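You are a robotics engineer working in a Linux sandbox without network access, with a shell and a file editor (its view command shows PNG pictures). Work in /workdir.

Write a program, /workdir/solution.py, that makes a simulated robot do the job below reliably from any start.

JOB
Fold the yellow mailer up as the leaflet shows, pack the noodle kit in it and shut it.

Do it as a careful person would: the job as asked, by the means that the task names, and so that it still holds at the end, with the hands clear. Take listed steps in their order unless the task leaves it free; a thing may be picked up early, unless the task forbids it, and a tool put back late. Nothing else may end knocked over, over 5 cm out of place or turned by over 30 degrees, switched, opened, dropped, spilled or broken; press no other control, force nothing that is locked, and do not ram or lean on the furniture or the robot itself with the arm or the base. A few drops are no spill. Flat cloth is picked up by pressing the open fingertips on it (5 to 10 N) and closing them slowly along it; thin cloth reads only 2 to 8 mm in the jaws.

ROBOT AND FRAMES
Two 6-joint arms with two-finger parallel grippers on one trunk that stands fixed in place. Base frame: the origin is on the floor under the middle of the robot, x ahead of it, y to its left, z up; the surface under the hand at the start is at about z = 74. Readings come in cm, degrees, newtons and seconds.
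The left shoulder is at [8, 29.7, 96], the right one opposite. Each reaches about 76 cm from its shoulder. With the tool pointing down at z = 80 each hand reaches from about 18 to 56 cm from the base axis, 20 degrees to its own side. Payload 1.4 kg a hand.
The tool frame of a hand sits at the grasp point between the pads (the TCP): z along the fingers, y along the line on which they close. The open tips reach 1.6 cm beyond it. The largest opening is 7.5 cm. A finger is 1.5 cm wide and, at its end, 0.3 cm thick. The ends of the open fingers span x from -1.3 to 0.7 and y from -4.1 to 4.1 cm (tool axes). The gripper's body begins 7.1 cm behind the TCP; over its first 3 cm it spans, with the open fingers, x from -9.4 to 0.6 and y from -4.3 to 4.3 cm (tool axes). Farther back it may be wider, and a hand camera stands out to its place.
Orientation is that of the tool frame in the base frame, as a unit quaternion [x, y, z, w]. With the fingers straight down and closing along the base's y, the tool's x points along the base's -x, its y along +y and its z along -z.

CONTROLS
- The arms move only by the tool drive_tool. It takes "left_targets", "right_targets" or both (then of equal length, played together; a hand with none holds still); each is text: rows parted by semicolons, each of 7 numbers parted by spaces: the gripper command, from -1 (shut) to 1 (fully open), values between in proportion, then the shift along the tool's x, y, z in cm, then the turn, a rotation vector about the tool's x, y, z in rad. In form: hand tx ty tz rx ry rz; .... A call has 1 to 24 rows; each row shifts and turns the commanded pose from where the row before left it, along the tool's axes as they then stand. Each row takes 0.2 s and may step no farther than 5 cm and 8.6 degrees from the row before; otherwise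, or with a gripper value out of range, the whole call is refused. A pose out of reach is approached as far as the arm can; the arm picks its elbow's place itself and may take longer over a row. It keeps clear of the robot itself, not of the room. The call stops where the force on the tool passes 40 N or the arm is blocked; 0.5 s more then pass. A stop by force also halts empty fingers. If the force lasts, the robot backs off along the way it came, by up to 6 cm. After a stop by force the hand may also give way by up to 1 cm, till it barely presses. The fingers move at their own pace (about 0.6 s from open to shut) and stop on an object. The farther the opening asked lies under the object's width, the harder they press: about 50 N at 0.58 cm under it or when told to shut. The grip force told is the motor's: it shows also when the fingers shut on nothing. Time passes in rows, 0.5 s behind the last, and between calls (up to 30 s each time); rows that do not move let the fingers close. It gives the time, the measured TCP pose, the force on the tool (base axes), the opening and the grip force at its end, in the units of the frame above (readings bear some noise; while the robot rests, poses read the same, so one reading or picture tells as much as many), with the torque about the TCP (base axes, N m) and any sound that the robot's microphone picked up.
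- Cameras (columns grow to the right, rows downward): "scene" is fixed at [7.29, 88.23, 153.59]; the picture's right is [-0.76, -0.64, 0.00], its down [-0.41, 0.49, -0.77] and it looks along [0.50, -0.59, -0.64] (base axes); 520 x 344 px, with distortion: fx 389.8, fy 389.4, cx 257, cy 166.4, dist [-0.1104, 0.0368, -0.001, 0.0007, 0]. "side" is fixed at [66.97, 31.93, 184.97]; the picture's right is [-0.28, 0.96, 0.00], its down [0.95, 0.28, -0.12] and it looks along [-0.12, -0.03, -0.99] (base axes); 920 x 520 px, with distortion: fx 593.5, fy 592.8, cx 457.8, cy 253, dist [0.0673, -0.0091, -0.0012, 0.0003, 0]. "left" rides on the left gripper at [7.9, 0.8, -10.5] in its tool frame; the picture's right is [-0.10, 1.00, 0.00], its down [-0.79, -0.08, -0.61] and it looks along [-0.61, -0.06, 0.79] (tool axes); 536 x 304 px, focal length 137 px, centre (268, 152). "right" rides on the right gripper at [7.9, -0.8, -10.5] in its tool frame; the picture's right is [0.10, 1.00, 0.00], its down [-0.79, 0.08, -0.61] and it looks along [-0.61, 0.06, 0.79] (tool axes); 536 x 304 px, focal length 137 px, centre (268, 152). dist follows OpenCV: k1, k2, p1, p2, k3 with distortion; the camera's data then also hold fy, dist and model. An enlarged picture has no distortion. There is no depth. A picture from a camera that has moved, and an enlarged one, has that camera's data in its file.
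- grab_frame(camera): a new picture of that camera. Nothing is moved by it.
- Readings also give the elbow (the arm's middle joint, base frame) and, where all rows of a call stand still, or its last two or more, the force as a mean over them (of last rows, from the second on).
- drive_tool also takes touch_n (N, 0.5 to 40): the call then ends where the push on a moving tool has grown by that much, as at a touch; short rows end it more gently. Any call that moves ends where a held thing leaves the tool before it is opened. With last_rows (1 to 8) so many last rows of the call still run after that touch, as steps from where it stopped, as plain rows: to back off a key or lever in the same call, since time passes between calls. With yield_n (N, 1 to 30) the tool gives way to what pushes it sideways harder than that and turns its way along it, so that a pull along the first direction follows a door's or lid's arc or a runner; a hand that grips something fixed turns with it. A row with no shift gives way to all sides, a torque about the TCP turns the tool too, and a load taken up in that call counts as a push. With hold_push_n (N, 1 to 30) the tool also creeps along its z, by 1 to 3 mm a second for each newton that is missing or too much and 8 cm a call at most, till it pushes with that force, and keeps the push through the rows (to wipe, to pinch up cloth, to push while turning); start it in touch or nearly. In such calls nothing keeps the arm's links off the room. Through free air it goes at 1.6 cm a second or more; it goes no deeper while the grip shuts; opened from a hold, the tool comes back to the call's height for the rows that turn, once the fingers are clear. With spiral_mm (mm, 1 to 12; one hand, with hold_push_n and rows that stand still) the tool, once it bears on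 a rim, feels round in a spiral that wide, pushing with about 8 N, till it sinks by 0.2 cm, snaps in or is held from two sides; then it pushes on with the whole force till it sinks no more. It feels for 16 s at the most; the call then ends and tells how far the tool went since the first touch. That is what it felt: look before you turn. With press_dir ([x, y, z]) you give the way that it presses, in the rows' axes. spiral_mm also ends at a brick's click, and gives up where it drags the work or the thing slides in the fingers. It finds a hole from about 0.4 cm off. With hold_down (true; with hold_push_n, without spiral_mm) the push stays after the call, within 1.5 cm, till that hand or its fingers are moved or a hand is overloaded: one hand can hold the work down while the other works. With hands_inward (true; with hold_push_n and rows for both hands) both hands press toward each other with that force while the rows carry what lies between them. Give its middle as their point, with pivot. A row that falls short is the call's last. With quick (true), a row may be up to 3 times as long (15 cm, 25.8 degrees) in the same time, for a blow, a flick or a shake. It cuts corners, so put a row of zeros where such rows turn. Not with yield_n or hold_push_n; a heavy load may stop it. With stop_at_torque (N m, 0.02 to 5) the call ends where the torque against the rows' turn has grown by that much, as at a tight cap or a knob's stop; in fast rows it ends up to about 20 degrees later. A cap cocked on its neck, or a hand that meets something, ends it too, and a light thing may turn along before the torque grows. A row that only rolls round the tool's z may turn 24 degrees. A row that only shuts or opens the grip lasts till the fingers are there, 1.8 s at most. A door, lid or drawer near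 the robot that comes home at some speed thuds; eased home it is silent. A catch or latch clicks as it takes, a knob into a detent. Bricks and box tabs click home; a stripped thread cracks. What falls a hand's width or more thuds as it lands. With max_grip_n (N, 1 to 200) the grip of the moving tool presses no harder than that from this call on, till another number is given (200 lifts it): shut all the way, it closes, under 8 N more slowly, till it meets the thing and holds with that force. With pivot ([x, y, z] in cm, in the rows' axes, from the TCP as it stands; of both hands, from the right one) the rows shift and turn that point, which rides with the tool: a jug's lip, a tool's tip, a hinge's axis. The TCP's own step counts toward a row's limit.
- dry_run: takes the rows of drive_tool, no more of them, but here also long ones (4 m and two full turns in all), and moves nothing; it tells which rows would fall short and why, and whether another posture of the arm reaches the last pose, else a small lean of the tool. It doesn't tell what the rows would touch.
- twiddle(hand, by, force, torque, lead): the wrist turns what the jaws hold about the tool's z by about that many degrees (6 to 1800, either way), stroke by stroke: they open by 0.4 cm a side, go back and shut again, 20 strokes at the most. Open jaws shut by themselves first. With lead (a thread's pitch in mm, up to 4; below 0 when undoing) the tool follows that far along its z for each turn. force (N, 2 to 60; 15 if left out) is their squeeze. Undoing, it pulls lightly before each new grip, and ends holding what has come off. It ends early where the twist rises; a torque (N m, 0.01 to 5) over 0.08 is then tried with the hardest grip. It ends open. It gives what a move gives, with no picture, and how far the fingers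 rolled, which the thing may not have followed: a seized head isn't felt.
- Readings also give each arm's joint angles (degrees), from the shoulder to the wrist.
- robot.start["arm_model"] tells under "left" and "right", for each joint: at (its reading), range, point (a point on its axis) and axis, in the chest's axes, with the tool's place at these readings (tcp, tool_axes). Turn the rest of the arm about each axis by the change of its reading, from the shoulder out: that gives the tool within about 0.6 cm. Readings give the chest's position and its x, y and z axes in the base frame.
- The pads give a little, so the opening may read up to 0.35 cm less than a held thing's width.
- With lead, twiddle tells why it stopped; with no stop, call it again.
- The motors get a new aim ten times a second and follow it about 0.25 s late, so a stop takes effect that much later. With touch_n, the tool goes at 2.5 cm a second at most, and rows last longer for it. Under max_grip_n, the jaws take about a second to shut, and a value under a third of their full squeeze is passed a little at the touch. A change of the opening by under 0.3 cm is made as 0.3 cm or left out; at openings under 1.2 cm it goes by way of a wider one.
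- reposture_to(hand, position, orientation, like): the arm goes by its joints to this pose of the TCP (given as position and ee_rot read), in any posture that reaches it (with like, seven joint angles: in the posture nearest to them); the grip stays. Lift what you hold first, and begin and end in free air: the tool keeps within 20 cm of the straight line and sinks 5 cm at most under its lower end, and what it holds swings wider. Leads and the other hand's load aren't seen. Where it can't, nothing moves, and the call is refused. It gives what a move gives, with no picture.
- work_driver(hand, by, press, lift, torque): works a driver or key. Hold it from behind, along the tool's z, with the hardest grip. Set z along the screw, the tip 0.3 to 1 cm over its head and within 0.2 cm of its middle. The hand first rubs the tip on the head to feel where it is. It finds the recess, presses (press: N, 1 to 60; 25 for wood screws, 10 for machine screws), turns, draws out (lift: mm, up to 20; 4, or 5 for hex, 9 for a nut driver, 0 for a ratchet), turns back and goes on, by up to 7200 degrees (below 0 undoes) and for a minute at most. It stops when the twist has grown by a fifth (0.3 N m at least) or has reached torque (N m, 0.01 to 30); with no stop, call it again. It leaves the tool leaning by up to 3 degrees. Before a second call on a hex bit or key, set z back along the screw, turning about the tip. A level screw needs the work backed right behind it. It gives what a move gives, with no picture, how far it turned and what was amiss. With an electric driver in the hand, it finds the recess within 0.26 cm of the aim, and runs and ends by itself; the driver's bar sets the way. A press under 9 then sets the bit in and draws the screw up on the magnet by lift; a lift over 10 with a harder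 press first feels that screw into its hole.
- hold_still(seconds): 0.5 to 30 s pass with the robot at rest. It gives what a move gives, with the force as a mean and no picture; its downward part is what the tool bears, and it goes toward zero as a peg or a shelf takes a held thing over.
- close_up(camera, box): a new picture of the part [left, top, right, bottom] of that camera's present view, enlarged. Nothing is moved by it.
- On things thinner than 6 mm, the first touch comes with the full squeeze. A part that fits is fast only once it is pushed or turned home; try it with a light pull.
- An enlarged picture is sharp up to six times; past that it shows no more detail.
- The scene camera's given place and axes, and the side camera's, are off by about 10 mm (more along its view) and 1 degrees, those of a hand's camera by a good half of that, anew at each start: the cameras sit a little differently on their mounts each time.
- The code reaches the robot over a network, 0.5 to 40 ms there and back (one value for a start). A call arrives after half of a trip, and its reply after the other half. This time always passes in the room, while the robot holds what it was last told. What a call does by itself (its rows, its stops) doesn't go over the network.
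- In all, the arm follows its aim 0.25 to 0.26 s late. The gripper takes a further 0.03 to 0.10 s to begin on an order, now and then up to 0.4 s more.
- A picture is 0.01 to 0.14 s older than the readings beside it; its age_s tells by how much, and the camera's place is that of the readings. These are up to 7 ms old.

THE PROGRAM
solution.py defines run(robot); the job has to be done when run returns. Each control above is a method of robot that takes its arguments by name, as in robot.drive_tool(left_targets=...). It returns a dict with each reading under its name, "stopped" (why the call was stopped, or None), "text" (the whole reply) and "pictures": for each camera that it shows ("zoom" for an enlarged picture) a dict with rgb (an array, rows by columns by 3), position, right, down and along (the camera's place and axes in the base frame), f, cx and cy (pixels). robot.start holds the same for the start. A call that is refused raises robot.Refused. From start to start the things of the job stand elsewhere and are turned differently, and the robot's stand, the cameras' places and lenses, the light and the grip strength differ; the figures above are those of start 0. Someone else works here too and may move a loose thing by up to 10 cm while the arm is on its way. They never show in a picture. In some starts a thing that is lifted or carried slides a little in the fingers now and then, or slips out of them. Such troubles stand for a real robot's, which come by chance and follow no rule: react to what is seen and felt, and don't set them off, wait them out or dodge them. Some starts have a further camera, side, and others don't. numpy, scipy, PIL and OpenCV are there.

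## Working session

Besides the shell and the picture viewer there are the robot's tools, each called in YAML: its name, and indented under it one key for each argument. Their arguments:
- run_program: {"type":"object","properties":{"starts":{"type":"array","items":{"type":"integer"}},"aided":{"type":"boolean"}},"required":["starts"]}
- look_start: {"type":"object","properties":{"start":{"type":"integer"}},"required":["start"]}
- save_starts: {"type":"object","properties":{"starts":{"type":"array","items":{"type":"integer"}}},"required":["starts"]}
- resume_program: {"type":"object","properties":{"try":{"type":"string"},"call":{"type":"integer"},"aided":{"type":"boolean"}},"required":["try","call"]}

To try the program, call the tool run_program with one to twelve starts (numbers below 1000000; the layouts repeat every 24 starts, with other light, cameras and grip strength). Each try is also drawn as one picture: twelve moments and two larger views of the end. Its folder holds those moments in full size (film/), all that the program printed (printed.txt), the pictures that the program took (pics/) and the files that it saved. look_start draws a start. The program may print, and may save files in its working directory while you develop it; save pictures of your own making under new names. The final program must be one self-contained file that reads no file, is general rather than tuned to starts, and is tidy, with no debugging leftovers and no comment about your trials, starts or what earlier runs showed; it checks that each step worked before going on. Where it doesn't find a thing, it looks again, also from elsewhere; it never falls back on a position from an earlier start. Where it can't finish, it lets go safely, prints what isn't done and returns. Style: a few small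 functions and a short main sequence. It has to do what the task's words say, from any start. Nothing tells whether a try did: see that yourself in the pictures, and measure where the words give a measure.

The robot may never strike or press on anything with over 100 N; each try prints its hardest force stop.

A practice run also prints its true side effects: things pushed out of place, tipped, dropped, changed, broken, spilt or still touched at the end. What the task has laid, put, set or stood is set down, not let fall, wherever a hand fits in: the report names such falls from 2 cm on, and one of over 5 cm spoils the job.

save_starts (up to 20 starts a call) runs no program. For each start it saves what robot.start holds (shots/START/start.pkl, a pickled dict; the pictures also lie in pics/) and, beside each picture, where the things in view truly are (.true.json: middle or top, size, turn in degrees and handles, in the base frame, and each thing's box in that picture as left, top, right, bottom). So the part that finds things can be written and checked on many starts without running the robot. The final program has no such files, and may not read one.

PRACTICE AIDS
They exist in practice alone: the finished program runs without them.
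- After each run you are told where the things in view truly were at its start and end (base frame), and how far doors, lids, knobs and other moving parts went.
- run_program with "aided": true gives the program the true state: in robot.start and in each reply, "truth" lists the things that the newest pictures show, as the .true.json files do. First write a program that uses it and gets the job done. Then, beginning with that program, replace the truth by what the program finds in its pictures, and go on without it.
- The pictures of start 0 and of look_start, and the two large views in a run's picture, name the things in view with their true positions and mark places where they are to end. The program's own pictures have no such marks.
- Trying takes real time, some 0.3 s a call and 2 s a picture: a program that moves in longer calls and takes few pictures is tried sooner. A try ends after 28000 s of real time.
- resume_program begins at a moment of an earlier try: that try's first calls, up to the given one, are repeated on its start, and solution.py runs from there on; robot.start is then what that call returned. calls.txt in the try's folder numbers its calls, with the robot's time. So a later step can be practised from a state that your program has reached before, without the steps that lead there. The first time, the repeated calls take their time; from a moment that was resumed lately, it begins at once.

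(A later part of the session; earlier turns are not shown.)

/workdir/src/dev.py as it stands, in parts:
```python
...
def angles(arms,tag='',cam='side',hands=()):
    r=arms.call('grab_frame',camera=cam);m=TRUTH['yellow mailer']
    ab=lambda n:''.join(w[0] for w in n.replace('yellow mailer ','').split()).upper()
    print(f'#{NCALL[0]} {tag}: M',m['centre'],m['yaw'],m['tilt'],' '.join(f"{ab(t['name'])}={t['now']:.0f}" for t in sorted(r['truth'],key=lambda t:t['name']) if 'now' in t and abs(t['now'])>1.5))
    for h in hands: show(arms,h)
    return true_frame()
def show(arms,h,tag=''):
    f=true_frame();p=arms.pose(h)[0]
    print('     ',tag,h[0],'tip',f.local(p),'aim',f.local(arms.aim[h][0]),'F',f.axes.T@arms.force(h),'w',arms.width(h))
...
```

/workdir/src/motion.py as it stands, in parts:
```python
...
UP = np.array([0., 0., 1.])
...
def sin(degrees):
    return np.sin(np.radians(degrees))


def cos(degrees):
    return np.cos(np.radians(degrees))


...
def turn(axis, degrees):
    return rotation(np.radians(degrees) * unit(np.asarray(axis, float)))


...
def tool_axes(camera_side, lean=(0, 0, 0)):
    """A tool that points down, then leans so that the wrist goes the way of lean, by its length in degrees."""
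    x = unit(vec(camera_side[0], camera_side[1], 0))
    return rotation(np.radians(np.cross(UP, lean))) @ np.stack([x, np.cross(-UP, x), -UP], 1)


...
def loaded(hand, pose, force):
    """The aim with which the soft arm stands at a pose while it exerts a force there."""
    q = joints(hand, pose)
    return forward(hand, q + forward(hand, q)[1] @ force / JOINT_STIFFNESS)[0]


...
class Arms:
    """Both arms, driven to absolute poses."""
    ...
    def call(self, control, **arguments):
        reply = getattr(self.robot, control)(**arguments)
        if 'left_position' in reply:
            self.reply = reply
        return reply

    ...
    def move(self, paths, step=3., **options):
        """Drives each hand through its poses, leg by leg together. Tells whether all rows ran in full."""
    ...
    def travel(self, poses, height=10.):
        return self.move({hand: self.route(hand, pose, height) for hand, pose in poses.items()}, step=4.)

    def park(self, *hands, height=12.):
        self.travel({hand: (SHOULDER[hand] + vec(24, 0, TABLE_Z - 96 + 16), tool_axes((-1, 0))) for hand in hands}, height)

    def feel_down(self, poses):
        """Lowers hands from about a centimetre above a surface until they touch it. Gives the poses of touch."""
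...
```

View /workdir/v/a.png

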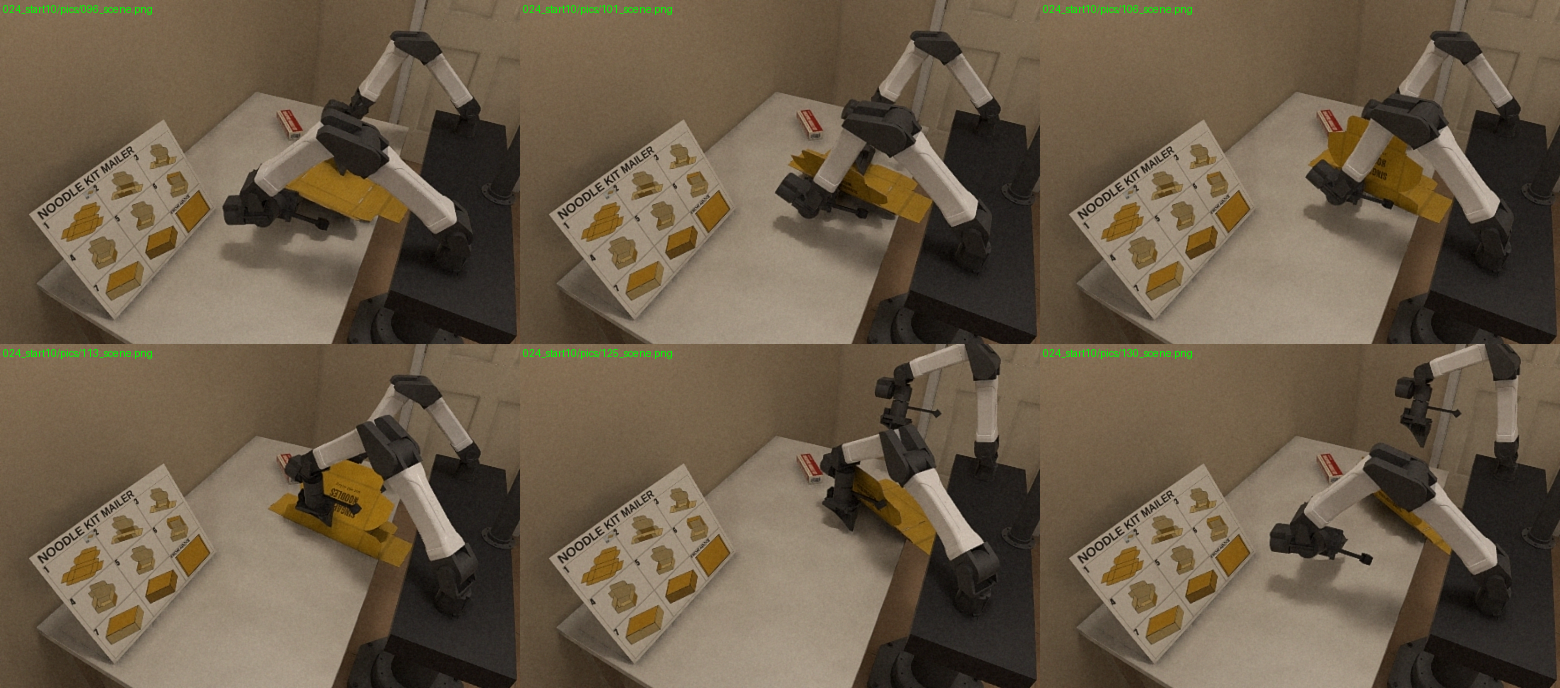

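```bash
cd /workdir && ls && cat mk.sh && cat src/motion.py src/frame.py src/steps.py src/dev.py exp.py
```

```text
__pycache__
exp.py
mk.sh
pics
runs
shots
solution.py
src
start0
t.py
tools
v
#!/bin/bash
cd /workdir; cat src/motion.py src/frame.py $(ls src/steps.py 2>/dev/null) src/dev.py exp.py > solution.py; python3 -m py_compile solution.py
import cv2
import numpy as np
from scipy.optimize import least_squares
from scipy.spatial.transform import Rotation

HANDS = ('left', 'right')
UP = np.array([0., 0., 1.])
TABLE_Z = 74.


class Trouble(Exception):
    """A step that could not be done."""


def vec(*values):
    return np.array(values, float)


def unit(v):
    return v / np.linalg.norm(v)


def sin(degrees):
    return np.sin(np.radians(degrees))


def cos(degrees):
    return np.cos(np.radians(degrees))


def wrap(degrees):
    return (degrees + 180) % 360 - 180


def rotation(radians):
    return cv2.Rodrigues(np.asarray(radians, float))[0]


def turn(axis, degrees):
    return rotation(np.radians(degrees) * unit(np.asarray(axis, float)))


def turn_between(first, second):
    """The rotation vector from one orientation to another, in the axes of the first."""
    return Rotation.from_matrix(first.T @ second).as_rotvec()


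def other(hand):
    return HANDS[hand == 'left']


def tool_axes(camera_side, lean=(0, 0, 0)):
    """A tool that points down, then leans so that the wrist goes the way of lean, by its length in degrees."""
    x = unit(vec(camera_side[0], camera_side[1], 0))
    return rotation(np.radians(np.cross(UP, lean))) @ np.stack([x, np.cross(-UP, x), -UP], 1)


# ---- The arm: a pose is (place of the fingertips' end, orientation) ----

SHOULDER = {'left': vec(6, 30, 96), 'right': vec(6, -30, 96)}
UPPER_ARM, FOREARM, ELBOW_BEND, WRIST = 26.4, 25.23, np.radians(13.75), 7.39
WRIST_TO_TIP, TCP_TO_TIP = vec(4.38, 0, 18.25), vec(0, 0, 1.6)
JOINT_LOW = np.radians([-140, -88, 22, -88, -88, -118])
JOINT_HIGH = np.radians([140, 118, 175, 88, 88, 118])
JOINT_STIFFNESS = vec(22000, 22000, 22000, 1750, 1400, 800)


def forward(hand, q):
    """The pose at these joint angles, and how the fingertips move with each joint."""
    swing = rotation(q[0] * UP)
    shoulder = SHOULDER[hand] + 2 * swing[:, 0]
    elbow = shoulder + UPPER_ARM * swing @ vec(np.sin(q[1]), 0, np.cos(q[1]))
    fore = q[1] + q[2] - ELBOW_BEND
    pitch_joint = elbow + FOREARM * swing @ vec(np.sin(fore), 0, np.cos(fore))
    pitched = swing @ rotation([0, q[1:4].sum(), 0])
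    wrist = pitch_joint + WRIST * pitched[:, 2]
    axes = pitched @ rotation([q[4], 0, 0]) @ rotation([0, 0, q[5]])
    tip = wrist + axes @ WRIST_TO_TIP
    points = np.array([SHOULDER[hand], shoulder, elbow, pitch_joint, wrist, wrist])
    hinges = np.array([UP] + 3 * [swing[:, 1]] + [pitched[:, 0], axes[:, 2]])
    return (tip, axes), np.cross(hinges, tip - points)


def joints(hand, pose):
    """The joint angles of a pose; beyond the arm's length the elbow comes out below its range."""
    wrist = pose[0] - pose[1] @ WRIST_TO_TIP - SHOULDER[hand]
    swing = np.arctan2(wrist[1], wrist[0])
    axes = rotation(-swing * UP) @ pose[1]
    pitch = np.arctan2(axes[0, 2], axes[2, 2]) % (2 * np.pi)
    out = np.hypot(*wrist[:2]) - 2 - WRIST * np.sin(pitch)
    up = wrist[2] - WRIST * np.cos(pitch)
    bend = np.arccos(np.clip((out ** 2 + up ** 2 - UPPER_ARM ** 2 - FOREARM ** 2) / (2 * UPPER_ARM * FOREARM), -1, 1))
    lift = np.arctan2(out, up) - np.arctan2(FOREARM * np.sin(bend), UPPER_ARM + FOREARM * np.cos(bend))
    elbow = bend + ELBOW_BEND
    return vec(swing, lift, elbow, pitch - lift - elbow,
               np.arcsin(np.clip(-axes[1, 2], -1, 1)), np.arctan2(axes[1, 0], axes[1, 1]))


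def slack(hand, pose):
    """Degrees by which the pose keeps off the nearest joint limit."""
    q = joints(hand, pose)
    return np.degrees(min((q - JOINT_LOW).min(), (JOINT_HIGH - q).min()))


def loaded(hand, pose, force):
    """The aim with which the soft arm stands at a pose while it exerts a force there."""
    q = joints(hand, pose)
    return forward(hand, q + forward(hand, q)[1] @ force / JOINT_STIFFNESS)[0]


def blend(first, second, share):
    return (first[0] + share * (second[0] - first[0]),
            first[1] @ rotation(share * turn_between(first[1], second[1])))


def row_text(grip, first, second):
    shift = first[1].T @ (second[0] - second[1] @ TCP_TO_TIP - first[0]) + TCP_TO_TIP
    return ' '.join('%.5f' % v for v in (grip, *shift, *turn_between(first[1], second[1])))


class Arms:
    """Both arms, driven to absolute poses."""

    def __init__(self, robot):
        self.robot, self.reply = robot, robot.start
        self.aim = {hand: self.pose(hand) for hand in HANDS}
        self.grip = {hand: 1. if self.width(hand) > 4 else -1. for hand in HANDS}

    def call(self, control, **arguments):
        reply = getattr(self.robot, control)(**arguments)
        if 'left_position' in reply:
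            self.reply = reply
        return reply

    def pose(self, hand):
        axes = Rotation.from_quat(self.reply[hand + '_ee_rot']).as_matrix()
        return self.reply[hand + '_position'] + axes @ TCP_TO_TIP, axes

    def force(self, hand):
        return vec(*self.reply[hand + '_ft_force'])

    def width(self, hand):
        return self.reply[hand + '_gripper_width']

    def move(self, paths, step=3., **options):
        """Drives each hand through its poses, leg by leg together. Tells whether all rows ran in full."""
        rows = {hand: [self.aim[hand]] for hand in paths}
        for leg in range(max(map(len, paths.values()))):
            ends = {hand: (rows[hand][-1], path[min(leg, len(path) - 1)]) for hand, path in paths.items()}
            count = int(np.ceil(max(max(np.linalg.norm(b[0] - a[0]) / step, 1,
                                        np.linalg.norm(turn_between(a[1], b[1])) / .12) for a, b in ends.values())))
            for hand, (a, b) in ends.items():
                rows[hand] += [blend(a, b, (k + 1) / count) for k in range(count)]
        total = len(rows[hand]) - 1
        for first in range(0, total, 24):
            last = min(total, first + 24)
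            targets = {hand + '_targets': ';'.join(row_text(self.grip[hand], *rows[hand][k:k + 2])
                                                   for k in range(first, last)) for hand in paths}
            reply = self.call('drive_tool', **targets, **options)
            if reply['stopped'] or 'out of reach' in reply['text']:
                for hand in paths:
                    self.aim_afresh(hand, reply['stopped'])
                return False
            self.aim.update({hand: rows[hand][last] for hand in paths})
        return True

    def aim_afresh(self, hand, stopped):
        """Makes the aim known again after a call that ended early."""
        self.aim[hand] = self.pose(hand)
        if not stopped:
            try:
                self.call('reposture_to', hand=hand, position=list(self.reply[hand + '_position']),
                          orientation=list(self.reply[hand + '_ee_rot']))
            except self.robot.Refused:
                pass

    def route(self, hand, pose, height):
        """Poses that lead up to a height, across by the joints, and down to a pose."""
        ends = [(vec(*tip[:2], max(tip[2], TABLE_Z + height)), axes) for tip, axes in (self.aim[hand], pose)]
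        first, last = (np.clip(joints(hand, end), JOINT_LOW, JOINT_HIGH) for end in ends)
        across = [forward(hand, first + share * (last - first))[0] for share in np.linspace(0, 1, 5)]
        return across + [pose]

    def travel(self, poses, height=10.):
        return self.move({hand: self.route(hand, pose, height) for hand, pose in poses.items()}, step=4.)

    def park(self, *hands, height=12.):
        self.travel({hand: (SHOULDER[hand] + vec(24, 0, TABLE_Z - 96 + 16), tool_axes((-1, 0))) for hand in hands}, height)

    def feel_down(self, poses):
        """Lowers hands from about a centimetre above a surface until they touch it. Gives the poses of touch."""
        self.move({hand: [pose] for hand, pose in poses.items()}, step=1.5)
        free = {hand: self.force(hand) for hand in poses}
        touch = {}
        for depth in np.arange(.3, 3.1, .3):
            self.move({hand: [(tip - depth * UP, axes)] for hand, (tip, axes) in poses.items() if hand not in touch})
            for hand in set(poses) - set(touch):
                if (self.force(hand) - free[hand])[2] > 3.5:
                    touch[hand] = (vec(*poses[hand][0][:2], self.pose(hand)[0][2]), poses[hand][1])
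            if len(touch) == len(poses):
                return touch
        raise Trouble('there was nothing to touch under the hand')


class Frame:
    """Where a thing lies on the table. The mailer's x runs along its base and its y toward the lid."""

    def __init__(self, x, y, yaw):
        self.place, self.yaw, self.axes = vec(x, y, TABLE_Z), yaw, turn(UP, yaw)
        self.x, self.y = self.axes[:, 0], self.axes[:, 1]

    def at(self, x, y, z=0.):
        return self.place + self.axes @ vec(x, y, z)

    def local(self, point):
        return (point - self.place) @ self.axes

    def toward(self, goal, share):
        return Frame(*(self.place + share * (goal.place - self.place))[:2], self.yaw + share * wrap(goal.yaw - self.yaw))


def hold(arms, hand, tip, axes, force=18.):
    """Presses the shut fingertips down on a place. Gives the pose of touch."""
    arms.grip[hand] = -1
    arms.travel({hand: (tip + 2 * UP, axes)})
    touch = arms.feel_down({hand: (tip + UP, axes)})[hand]
    arms.move({hand: [loaded(hand, touch, -force * UP)]}, step=1)
    return touch


def pry(arms, hand, edge, inward, radius, angle, push):
    """Raises a flat panel by pushing one corner of the fingertips against its edge and carrying it round."""
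    along = np.cross(UP, inward)
    along *= -np.sign(along[0])
    axes = tool_axes(along * cos(15) + inward * sin(15), 10 * along + 5 * inward)
    outside = edge - 1.6 * inward
    arms.grip[hand] = -1
    arms.travel({hand: (outside + 2 * UP, axes)}, 6)
    table = arms.feel_down({hand: (outside + UP, axes)})[hand][0][2] - TABLE_Z
    start = edge + push * inward + table * UP
    arms.move({hand: [(outside + (table - .05) * UP, axes), (start - .1 * UP, axes)]}, step=.7)
    show(arms,hand,'pre')
    heights = np.r_[np.arange(.2, 1.1, .2), np.arange(1.5, radius * sin(angle), .5)]
    arc = [(start + h * UP + (radius - np.sqrt(radius ** 2 - h ** 2)) * inward, axes) for h in heights]
    arms.move({hand: arc})
    angles(arms,'pried',hands=[hand])
    arms.move({hand: [arc[len(arc) // 2], (edge - 2.5 * inward + heights[-1] / 2 * UP, axes)]})
    return table
np.set_printoptions(precision=2,suppress=True,linewidth=200)
import pickle
_LOG=open('log.txt','w')
def print(*a):
    _LOG.write(' '.join(str(x) for x in a)+'\n');_LOG.flush()
TRUTH={};NCALL=[0]
_call=Arms.call
def _note(r):
    for t in r.get('truth',[]) or []: TRUTH[t['name'].replace('yellow mailer ','')]=t
def _dcall(self,control,**k):
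    r=_call(self,control,**k);NCALL[0]+=1;_note(r)
    extra=[l for l in r['text'].split('\n') if not l.startswith(('stops so','stopped in','time','left_','right_','chest','left joints','right joints'))]
    if control not in('grab_frame','close_up') and (extra or r['stopped']): print('  !#%d'%NCALL[0],r['stopped'] or '',*extra)
    return r
Arms.call=_dcall
def true_frame():
    m=TRUTH['yellow mailer'];return Frame(m['centre'][0],m['centre'][1],m['yaw'])
def angles(arms,tag='',cam='side',hands=()):
    r=arms.call('grab_frame',camera=cam);m=TRUTH['yellow mailer']
    ab=lambda n:''.join(w[0] for w in n.replace('yellow mailer ','').split()).upper()
    print(f'#{NCALL[0]} {tag}: M',m['centre'],m['yaw'],m['tilt'],' '.join(f"{ab(t['name'])}={t['now']:.0f}" for t in sorted(r['truth'],key=lambda t:t['name']) if 'now' in t and abs(t['now'])>1.5))
    for h in hands: show(arms,h)
    return true_frame()
def show(arms,h,tag=''):
    f=true_frame();p=arms.pose(h)[0]
    print('     ',tag,h[0],'tip',f.local(p),'aim',f.local(arms.aim[h][0]),'F',f.axes.T@arms.force(h),'w',arms.width(h))
_move=Arms.move
def _dmove(self,paths,*a,**k):
    for h,p in paths.items():
        s=[slack(h,x) for x in p];i=int(np.argmin(s))
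        if s[i]<4: print('  !slack',h,i,round(s[i]),np.degrees(joints(h,p[i])).round())
    return _move(self,paths,*a,**k)
Arms.move=_dmove
def run(robot):
    arms=Arms(robot);f=angles(arms,'start');arms.park('left')
    ax=lambda lean:tool_axes(-f.x,lean*f.y)
    lx=lambda lean:turn(UP,lean*.25)@ax(lean)
    t=hold(arms,'right',f.at(0,-3),ax(-42));f=angles(arms,'held',hands=['right'])
    for k in range(3):
        z=pry(arms,'left',f.at(0,31.5),-f.y,21,42,1.6);f=angles(arms,'free')
        if TRUTH['tuck flap']['centre'][2]>75.4: break
    else: return
    def chain(s,b,l): return f.at(0,6.6+min(s,6.2)*cos(b)+max(0,s-6.2)*cos(b+l),z+min(s,6.2)*sin(b)+max(0,s-6.2)*sin(b+l))
    arms.move({'left':[(f.at(0,33,2),lx(50)),(f.at(0,33,z+.6),lx(50)),(f.at(0,29.5,z+.6),lx(50))]});angles(arms,'under',hands=['left'])
    for s,b,l,lean in((22,10,7,60),(18,22,15,68),(12,35,15,70),(6,50,0,70),(4.5,70,0,70),(4.5,90,0,65),(4.5,105,0,50),(4.5,120,0,35),(4.5,135,0,20)):
        arms.move({'left':[(chain(s,b,l),lx(lean))]},step=1.5);angles(arms,'s%s b%s'%(s,b),hands=['left'])
        if b in(22,50,90,135): arms.call('grab_frame',camera='scene')
    arms.move({'right':[(t[0]+.5*UP,t[1]),(t[0]-12*t[1][:,2]-6*f.y,t[1]),(f.at(0,-30,16),ax(-20))]});angles(arms,'holder away',hands=['left'])
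    for b,lean in((150,10),(165,0),(175,0),(182,0)):
        arms.move({'left':[(chain(4.5,b,0),lx(lean))]},step=1.5);angles(arms,'b%s'%b,hands=['left'])
    arms.call('grab_frame',camera='scene')
    arms.move({'left':[(chain(4.5,b,0),lx(min(65,155-b))) for b in range(155,60,-15)]+[(f.at(0,20,8),lx(60))]},step=1.5);angles(arms,'free',hands=['left'])
    arms.call('grab_frame',camera='scene')
```

```bash
cd /workdir && cat tools/last.sh tools/mont.py tools/top.py; ls runs; cat runs/024*/calls.txt | tail -70
```

```text
#!/bin/bash
# usage: last.sh cols scale
cd /workdir; D=$(ls -d runs/* | tail -1); echo $D; cat $(find $D -name log.txt) | cut -c1-${W:-190}; tail -5 $D/printed.txt
rm -f v/a.png; python3 tools/mont.py 2>/dev/null v/a.png ${1:-4} ${2:-.8} $(ls $D/pics/*.png | grep -v 000_ | grep "${G:-png}")
import sys
from PIL import Image, ImageDraw
def mont(files,out,cols,scale=1.0,label=True):
    ims=[Image.open(f).convert('RGB') for f in files]
    w=int(max(i.width for i in ims)*scale);h=int(max(i.height for i in ims)*scale)
    rows=(len(ims)+cols-1)//cols
    M=Image.new('RGB',(w*cols,h*rows))
    for k,i in enumerate(ims):
        i=i.resize((int(i.width*scale),int(i.height*scale)),Image.LANCZOS)
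        if label: ImageDraw.Draw(i).text((3,3),'/'.join(files[k].split('/')[-3:]),fill=(0,255,0))
        M.paste(i,((k%cols)*w,(k//cols)*h))
    M.save(out)
if __name__=='__main__':
    mont(sys.argv[4:],sys.argv[1],int(sys.argv[2]),float(sys.argv[3]))
import json,numpy as np,cv2,pickle
from PIL import Image
def proj(c,P):
    d=P-c['position'];z=d@c['along'];x=d@c['right']/z;y=d@c['down']/z
    if 'dist' in c:
        k1,k2,p1,p2,k3=c['dist'];r=x*x+y*y;q=1+k1*r+k2*r*r
        x,y=x*q+2*p1*x*y+p2*(r+2*x*x),y*q+p1*(r+2*y*y)+2*p2*x*y
    return c['cx']+c['f']*x-.5,c['cy']+c.get('fy',c['f'])*y-.5
s=2.6
Y,X=np.meshgrid(np.arange(100*s,-65*s,-1)/s,np.arange(115*s,5*s,-1)/s)
P=np.stack([X,Y,np.full(X.shape,74.)],-1)
ims=[]
for i in range(20):
    c=pickle.load(open(f'shots/{i}/start.pkl','rb'))['pictures']['side']
    u,v=proj(c,P);o=cv2.remap(c['rgb'],u.astype('f4'),v.astype('f4'),cv2.INTER_LINEAR)
    for x in(30,50,70): cv2.line(o,(0,int((115-x)*s)),(999,int((115-x)*s)),(0,0,255),1)
    for y in(-30,0,30): cv2.line(o,(int((100-y)*s),0),(int((100-y)*s),999),(0,0,255),1)
    cv2.putText(o,str(i),(3,15),0,.5,(0,255,0));ims.append(o)
Image.fromarray(np.vstack([np.hstack(ims[k:k+4]) for k in range(0,20,4)])).save('v/a.png')
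002_start0
003_start0
004_start0
005_start10
006_start10
007_start10
008_start10
009_start10
010_start10
011_start1
012_start10
013_start10
014_start10
015_start10
016_start10
017_start10
018_start10
019_start10
020_start10
021_start10
022_start10
023_start10
024_start10
44 43.1 s drive_tool
45 43.9 s drive_tool
46 44.6 s drive_tool
47 45.3 s drive_tool
48 45.3 s grab_frame
49 47.3 s drive_tool
50 47.3 s grab_frame
51 48.9 s drive_tool
52 48.9 s grab_frame
53 49.0 s grab_frame
54 52.1 s drive_tool
55 55.1 s drive_tool
56 55.8 s drive_tool
57 56.5 s drive_tool
58 57.3 s drive_tool
59 58.0 s drive_tool
60 59.6 s drive_tool
61 59.7 s grab_frame
62 62.2 s drive_tool
63 62.9 s drive_tool
64 63.7 s drive_tool
65 64.4 s drive_tool
66 65.1 s drive_tool
67 65.8 s drive_tool
68 66.6 s drive_tool
69 68.3 s drive_tool
70 73.7 s drive_tool
71 75.6 s drive_tool
72 75.6 s grab_frame
73 77.2 s drive_tool
74 77.2 s grab_frame
75 79.9 s drive_tool
76 80.0 s grab_frame
77 81.3 s drive_tool
78 81.3 s grab_frame
79 82.9 s drive_tool
80 82.9 s grab_frame
81 83.0 s grab_frame
82 84.5 s drive_tool
83 84.5 s grab_frame
84 86.1 s drive_tool
85 86.1 s grab_frame
86 86.2 s grab_frame
87 87.1 s drive_tool
88 87.1 s grab_frame
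89 88.1 s drive_tool
90 88.1 s grab_frame
91 88.2 s grab_frame
92 89.3 s drive_tool
93 89.3 s grab_frame
94 90.6 s drive_tool
95 90.6 s grab_frame
96 91.8 s drive_tool
97 91.8 s grab_frame
98 91.8 s grab_frame
99 95.0 s drive_tool
100 95.0 s grab_frame
101 96.0 s drive_tool
102 96.0 s grab_frame
103 96.9 s drive_tool
104 97.0 s grab_frame
105 97.7 s drive_tool
106 97.8 s grab_frame
107 98.5 s drive_tool
108 98.5 s grab_frame
109 98.6 s grab_frame
110 103.9 s drive_tool
111 104.7 s drive_tool
112 104.7 s grab_frame
113 104.7 s grab_frame
```

```bash
cd /workdir && G=scene tools/last.sh 3 1; ls start0 start0/pics; ls runs/024*/ runs/024*/film
```

```text
runs/024_start10
#1 start: M [39.8, 0.1, 74.1] -10.0 0 
#9 held: M [39.9, 0.4, 74.1] -10.0 0 
       r tip [-0.33 -3.49  0.44] aim [-0.72 -6.46 -2.79] F [-0.14  2.51 15.3 ] w 0.0
      pre l tip [ 0.21 31.36  0.2 ] aim [-0.   29.9  -0.01] F [1.77 4.37 3.3 ] w 0.0
#20 pried: M [39.9, 0.3, 74.1] -10.0 0 BW=7 L=35 TF=6
       l tip [ 0.13 25.76 14.19] aim [-0.02 24.65 14.09] F [0.91 2.9  1.7 ] w 0.0
#22 free: M [39.9, 0.3, 74.1] -10.0 0 L=10
#24 under: M [39.9, 0.3, 74.1] -10.0 0 L=12
       l tip [ 0.2  29.35  0.64] aim [-0.   29.5   0.69] F [ 0.97  1.39 -1.1 ] w 0.0
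#26 s22 b10: M [39.9, 0.3, 74.1] -10.0 0 BW=5 L=20
       l tip [ 0.04 27.92  5.63] aim [-0.   27.82  5.79] F [ 0.82  0.55 -1.  ] w 0.0
#28 s18 b22: M [39.9, 0.3, 74.1] -10.0 0 BW=12 L=30
       l tip [ 0.04 22.09  9.35] aim [ 0.   21.77  9.51] F [ 1.71  1.22 -2.1 ] w 0.0
#31 s12 b35: M [39.9, 0.3, 74.1] -10.0 0 BW=22 L=36
       l tip [ 0.16 15.69  7.7 ] aim [ 0.   15.41  8.09] F [ 0.24  2.68 -0.8 ] w 0.0
#33 s6 b50: M [39.9, 0.3, 74.1] -10.0 0 BW=46 L=14
       l tip [ 0.11 11.02  5.07] aim [ 0.   10.46  4.69] F [-0.96  6.02  6.  ] w 0.0
#36 s4.5 b70: M [39.9, 0.3, 74.1] -10.0 0 BW=61 L=14
       l tip [0.18 8.6  4.28] aim [-0.    8.14  4.32] F [-0.01  2.33  0.7 ] w 0.0
#38 s4.5 b90: M [39.9, 0.3, 74.1] -10.0 0 BW=80 L=14
       l tip [0.22 7.18 4.29] aim [-0.    6.6   4.59] F [-0.62  2.94  0.4 ] w 0.0
#41 s4.5 b105: M [39.9, 0.3, 74.1] -10.0 0 BW=96 L=14
       l tip [0.22 5.95 4.17] aim [-0.    5.44  4.44] F [-0.36  3.19 -1.8 ] w 0.0
#43 s4.5 b120: M [39.9, 0.3, 74.1] -10.0 0 BW=109 L=14
       l tip [0.15 4.82 3.9 ] aim [-0.    4.35  3.99] F [-2.32  2.23  2.  ] w 0.0
#45 s4.5 b135: M [39.9, 0.3, 74.1] -10.0 0 BW=120 L=14
       l tip [0.19 3.94 3.43] aim [-0.    3.42  3.27] F [-0.78  2.71  1.5 ] w 0.0
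#48 holder away: M [37.7, -6.8, 74.1] -17.0 0 BW=61 L=15
       l tip [-0.32 11.16  3.49] aim [-0.39 10.83  3.27] F [-0.76  1.13  0.1 ] w 0.0
#50 b150: M [36.5, -9.1, 74.1] -22.0 0 BW=62 L=16
       l tip [-0.88 12.69  2.67] aim [-0.93 12.63  2.34] F [-2.06  0.03  0.5 ] w 0.0
#52 b165: M [33.2, -12.3, 74.1] -33.0 0 BW=56 L=16
       l tip [-2.03 16.22  1.51] aim [-2.12 16.29  1.26] F [-2.38  0.36  0.4 ] w 0.0
#54 b175: M [32.2, -13.3, 74.1] -34.0 0 BW=52 L=16
       l tip [-2.05 17.55  0.8 ] aim [-2.08 17.51  0.48] F [-0.14  0.03  0.8 ] w 0.0
#56 b182: M [31.4, -14.1, 74.1] -35.0 0 BW=50 L=16
       l tip [-2.15 18.59  0.27] aim [-2.19 18.58 -0.07] F [-0.72  1.2   1.  ] w 0.0
#60 free: M [31.3, -14.2, 74.1] -35.0 0 BW=50 L=15
       l tip [-9.52 34.94  8.25] aim [-9.72 34.94  8.  ] F [ 0.46 -0.66 -0.2 ] w 0.0
start0:
pics

start0/pics:
000_left.json
000_left.png
000_right.json
000_right.png
000_scene.json
000_scene.png
000_side.json
000_side.png
runs/024_start10/:
calls.txt
film
film.png
log.txt
pics
printed.txt
solution.py

runs/024_start10/film:
00_49s.png
01_55s.png
02_68s.png
03_74s.png
04_80s.png
05_83s.png
06_88s.png
07_92s.png
08_97s.png
09_99s.png
10_105s.png
11_105s.png
```

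View /workdir/v/a.png

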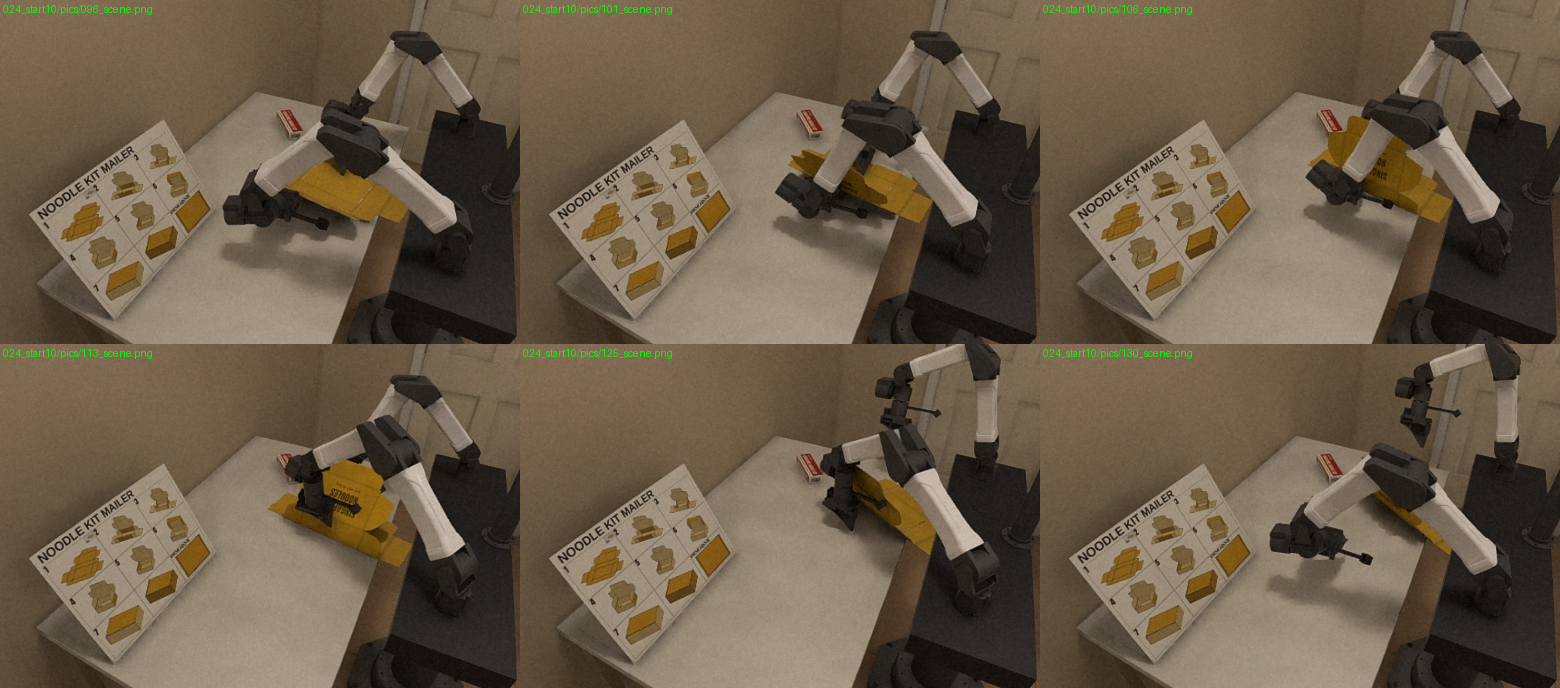

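View /workdir/start0/pics/000_scene.png

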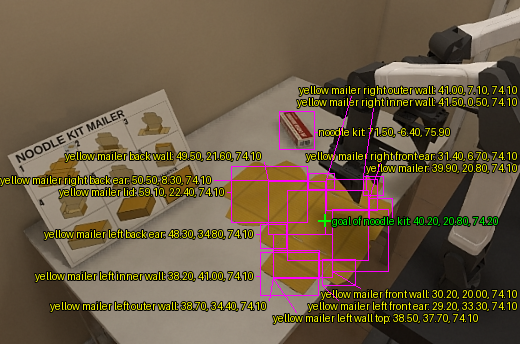

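```bash
cd /workdir && cat > src/steps.py <<'EOF'


def hold(arms, hand, tip, axes, force=18., height=10.):
    """Presses the shut fingertips down on a place. Gives the pose of touch."""
    arms.grip[hand] = -1
    arms.travel({hand: (tip + 2 * UP, axes)}, height)
    touch = arms.feel_down({hand: (tip + UP, axes)})[hand]
    arms.move({hand: [loaded(hand, touch, -force * UP)]}, step=1)
    return touch


def let_up(arms, hand, touch, height=10.):
    arms.move({hand: [(touch[0] + .5 * UP, touch[1]), (touch[0] + height * UP, touch[1])]})


class Crease:
    """A crease on the table and the way that its panel swings."""

    def __init__(self, place, inward):
        self.place, self.inward = place, inward
        self.along = np.cross(UP, inward)
        self.along *= -np.sign(self.along[0])

    def at(self, radius, angle):
        return self.place + radius * (sin(angle) * UP - cos(angle) * self.inward)

    def axes(self, lean):
        """A tool that leans outward, and somewhat toward the robot where the wrist needs that."""
        return turn(np.cross(-self.inward, self.along), lean / 4) @ tool_axes(self.along, -lean * self.inward)


def pry(arms, hand, crease, width, height, push=1.8):
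    """Raises a flat panel by pushing one corner of the fingertips against its edge and carrying it round."""
    along, inward = crease.along, crease.inward
    axes = tool_axes(along * cos(15) + inward * sin(15), 10 * along + 5 * inward)
    outside = crease.at(width + 1.6, 0)
    arms.grip[hand] = -1
    arms.travel({hand: (outside + 2 * UP, axes)}, 8)
    crease.place[2] = outside[2] = arms.feel_down({hand: (outside + UP, axes)})[hand][0][2]
    arms.move({hand: [(outside - .05 * UP, axes), (crease.at(width - push, 0) - .1 * UP, axes)]}, step=.7)
    show(arms, hand, 'pre')  #dev
    heights = np.r_[np.arange(.2, 1.1, .2), np.arange(1.5, height + .1, .5)]
    arms.move({hand: [(crease.at(width, np.degrees(np.arcsin(h / width))) + push * inward, axes) for h in heights]})
    angles(arms, 'pried', hands=[hand])  #dev
EOF
cat > exp.py <<'EOF'
def run(robot):
    arms=Arms(robot);f=angles(arms,'start');arms.park('left')
    t=hold(arms,'right',f.at(2,-9.5),tool_axes(-f.x,-45*f.y));f=angles(arms,'held',hands=['right'])
    c=Crease(f.at(0,6.6),-f.y);h='left'
    pry(arms,h,c,24.7,4)
    tip=arms.aim[h][0]
    arms.move({h:[(tip+.5*UP,c.axes(50))]});angles(arms,'leaned',hands=[h])
    def chain(s,b,l): return c.at(min(s,6.2),b)+c.at(max(0,s-6.2),b+l)-c.place
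    for s,b,l,lean in((20,8,3,62),(16,15,8,70),(10,25,10,72),(5.5,42,0,72),(4.5,70,0,70),(4.5,90,0,65),(4.5,120,0,40),(4.5,140,0,20),(4.5,155,0,10),(4.5,165,0,5)):
        arms.move({h:[(chain(s,b,l),c.axes(lean))]},step=1.5);angles(arms,'s%s b%s'%(s,b),hands=[h])
        if b in(25,165): arms.call('grab_frame',camera='scene')
    show(arms,'right')
    arms.move({h:[(c.at(4.5,b),c.axes(min(65,170-b))) for b in range(150,59,-15)]+[(c.at(16,30),c.axes(60))]},step=1.5);angles(arms,'free',hands=[h])
    let_up(arms,'right',t);f=angles(arms,'free')
    arms.call('grab_frame',camera='scene')
EOF
./mk.sh
```

```text
(no output)
```

resume_program:
  try: "runs/016_start10"
  call: 52
  aided: true

```text
start 10: the program ran to its end; ended at 92 s after 47 calls; force stops 0; side effects: none; picture: runs/025_start10/film.png
truly, at the start (base frame, cm): yellow mailer middle [37.1, 2.7, 74.1], turned -106.0 degrees; noodle kit middle [67.0, -23.2, 75.9], turned 130.0 degrees; yellow mailer inside top [37.5, 2.6, 74.2], turned -106.0 degrees; yellow mailer right inner wall middle [31.6, -16.9, 74.1], turned to 0.0 degrees (shut 90.0, open 0.0); yellow mailer right wall top middle [32.5, -13.7, 74.1], turned to 0.0 degrees (shut 90.0, open 0.0); yellow mailer right back ear middle [42.7, -12.7, 74.1], turned to 0.0 degrees (shut 90.0, open 0.0); yellow mailer right outer wall middle [33.4, -10.5, 74.1], turned to 0.0 degrees (shut 90.0, open 0.0); yellow mailer left front ear middle [31.5, 18.1, 74.1], turned to -0.0 degrees (shut 90.0, open 0.0); yellow mailer front wall middle [27.8, 5.3, 74.1], turned to 0.0 degrees (shut 90.0, open 0.0); yellow mailer left outer wall middle [40.8, 15.9, 74.1], turned to 0.0 degrees (shut 90.0, open 0.0); yellow mailer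 left wall top middle [41.7, 19.1, 74.1], turned to 0.0 degrees (shut 90.0, open 0.0); yellow mailer right lid wing middle [52.6, -14.3, 74.1], turned to 0.0 degrees (shut 90.0, open 0.0); yellow mailer left inner wall middle [42.6, 22.3, 74.1], turned to 0.0 degrees (shut 90.0, open 0.0); yellow mailer right front ear middle [24.3, -7.5, 74.1], turned to -0.0 degrees (shut 90.0, open 0.0); yellow mailer left back ear middle [49.9, 12.9, 74.1], turned to 0.0 degrees (shut 90.0, open 0.0); yellow mailer back wall middle [46.4, 0.1, 74.1], turned to -0.0 degrees (shut 90.0, open 0.0)
truly, at the end (base frame, cm): yellow mailer middle [39.8, -0.2, 74.1], turned -11.0 degrees; noodle kit middle [67.0, -23.2, 75.9], turned 130.0 degrees; yellow mailer inside top [39.9, 0.2, 74.2], turned -11.0 degrees; yellow mailer lid middle [42.3, 12.9, 84.4], turned to 29.0 degrees (shut 90.0, open 0.0); yellow mailer tuck flap middle [43.1, 17.6, 91.4], turned to -53.6 degrees (shut 90.0, open 0.0); yellow mailer front wall middle [38.1, -9.7, 74.3], turned to 4.3 degrees (shut 90.0, open 0.0); yellow mailer back wall middle [41.5, 8.5, 76.2], turned to 42.0 degrees (shut 90.0, open 0.0); yellow mailer right lid wing middle [54.2, 10.7, 84.6], turned to 0.5 degrees (shut 90.0, open 0.0); yellow mailer left lid wing middle [30.4, 15.1, 84.6], turned to 0.4 degrees (shut 90.0, open 0.0); yellow mailer right front ear middle [51.2, -12.0, 74.4], turned to 0.9 degrees (shut 90.0, open 0.0); yellow mailer right outer wall middle [53.3, -2.7, 74.1], turned to 0.1 degrees (shut 90.0, open 0.0); yellow mailer left front ear middle [25.0, -7.2, 74.3], turned to 0.1 degrees (shut 90.0, open 0.0); yellow mailer right back ear middle [54.5, 6.0, 76.1], turned to 0.3 degrees (shut 90.0, open 0.0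); yellow mailer left back ear middle [28.4, 10.8, 76.1], turned to 0.3 degrees (shut 90.0, open 0.0); yellow mailer right wall top middle [56.6, -3.3, 74.1], turned to -0.0 degrees (shut 90.0, open 0.0); yellow mailer left outer wall middle [26.4, 2.3, 74.1], turned to 0.1 degrees (shut 90.0, open 0.0)
truly, parts that move: yellow mailer right inner wall turns from 90 (shut) to 0 (open) degrees: 0 at the start, 0 to 0 on the way, 0 at the end; yellow mailer right wall top turns from 90 (shut) to 0 (open) degrees: 0 at the start, 0 to 0 on the way, -0 at the end; yellow mailer right back ear turns from 90 (shut) to 0 (open) degrees: 0 at the start, 0 to 0.3 on the way, 0.3 at the end; yellow mailer right outer wall turns from 90 (shut) to 0 (open) degrees: 0 at the start, 0 to 0.3 on the way, 0.1 at the end; yellow mailer left front ear turns from 90 (shut) to 0 (open) degrees: -0 at the start, -0 to 0.1 on the way, 0.1 at the end; yellow mailer front wall turns from 90 (shut) to 0 (open) degrees: 0 at the start, 0 to 21 on the way, 4.3 at the end; yellow mailer left outer wall turns from 90 (shut) to 0 (open) degrees: 0 at the start, 0 to 0.3 on the way, 0.1 at the end; yellow mailer left wall top turns from 90 (shut) to 0 (open) degrees: 0 at the start, 0 to 0.4 on the way, 0.4 at the end
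```

```bash
cd /workdir; G=scene tools/last.sh 3 1
```

```text
runs/025_start10
#1 start: M [39.8, 0.1, 74.1] -10.0 0 
#9 held: M [39.9, 0.3, 74.1] -10.0 0 
       r tip [ 1.74 -9.88  0.25] aim [  1.52 -12.48  -2.84] F [ 0.24  0.96 15.9 ] w 0.0
      pre l tip [ 0.25 31.37  0.25] aim [-0.   29.5   0.05] F [2.31 5.89 0.5 ] w 0.0
#18 pried: M [39.8, 0.3, 74.1] -10.0 0 BW=4 L=7 TF=3
       l tip [ 0.27 30.95  4.18] aim [ 0.1  29.19  4.15] F [0.54 5.58 0.  ] w 0.0
#20 leaned: M [39.9, 0.2, 74.1] -10.0 0 BW=2 L=7 TF=3
       l tip [-0.11 31.39  3.34] aim [-0.02 29.27  4.65] F [-2.33  6.9   0.8 ] w 0.0
#22 s20 b8: M [39.9, -0.1, 74.4] -11.0 3 BW=6 FW=3 L=6 TF=16
       l tip [-0.46 26.89  3.61] aim [-0.54 26.67  3.65] F [-2.26 -0.44  0.8 ] w 0.0
#24 s16 b15: M [39.9, -0.1, 74.1] -11.0 0 BW=6 L=22 TF=17
       l tip [-0.41 22.5   5.43] aim [-0.45 22.    5.58] F [-0.74  7.5   1.4 ] w 0.0
#26 s10 b25: M [39.9, -0.4, 74.1] -11.0 0 BW=4 L=66 TF=-98
       l tip [-0.29 16.16  5.34] aim [-0.4  16.02  4.95] F [0.78 2.29 0.4 ] w 0.0
#29 s5.5 b42: M [39.9, -0.4, 74.1] -11.0 0 BW=29 L=29 TF=-59
       l tip [-0.16 11.95  3.78] aim [-0.32 11.37  3.83] F [-1.4  9.3  0.7] w 0.0
#31 s4.5 b70: M [39.9, -0.5, 75.2] -11.0 9 BW=23 FW=9 L=38 TF=-66
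       l tip [-0.22  9.17  4.3 ] aim [-0.29  8.92  4.38] F [ 1.42  2.11 -1.3 ] w 0.0
#33 s4.5 b90: M [39.8, -0.7, 75.8] -11.0 15 BW=22 FW=15 L=35 TF=-56
       l tip [-0.23  7.72  4.63] aim [-0.21  7.6   4.65] F [-0.71  2.1  -1.1 ] w 0.0
#35 s4.5 b120: M [39.8, -0.9, 76.5] -11.0 21 BW=45 FW=21 L=35
       l tip [-0.36  5.8   4.17] aim [-0.21  5.55  4.05] F [-3.03  2.47  2.  ] w 0.0
#37 s4.5 b140: M [39.8, -0.8, 76.2] -11.0 19 BW=76 FW=19 L=36
       l tip [-0.42  5.2   3.25] aim [-0.17  4.25  3.04] F [-2.55  3.68  1.3 ] w 0.0
#39 s4.5 b155: M [39.8, -0.6, 75.7] -11.0 14 BW=93 FW=14 L=36
       l tip [-0.44  5.26  2.12] aim [-0.12  3.42  2.05] F [-1.3   6.68  1.1 ] w 0.0
#41 s4.5 b165: M [39.9, -0.6, 75.4] -11.0 12 BW=104 FW=12 L=36 TF=-54
       l tip [-0.61  5.4   1.46] aim [-0.21  3.14  1.31] F [-1.54  8.97  1.  ] w 0.0
       r tip [ 1.74 -9.49  0.15] aim [  1.57 -11.57  -2.84] F [ 1.65 -6.91 23.2 ] w 0.0
#44 free: M [39.9, -0.4, 74.3] -11.0 1 BW=44 L=29 TF=-54
       l tip [-0.39 21.09  8.29] aim [-0.49 21.14  8.15] F [-1.04 -0.92  0.6 ] w 0.0
#46 free: M [39.8, -0.2, 74.1] -11.0 0 BW=42 FW=4 L=29 TF=-54
```

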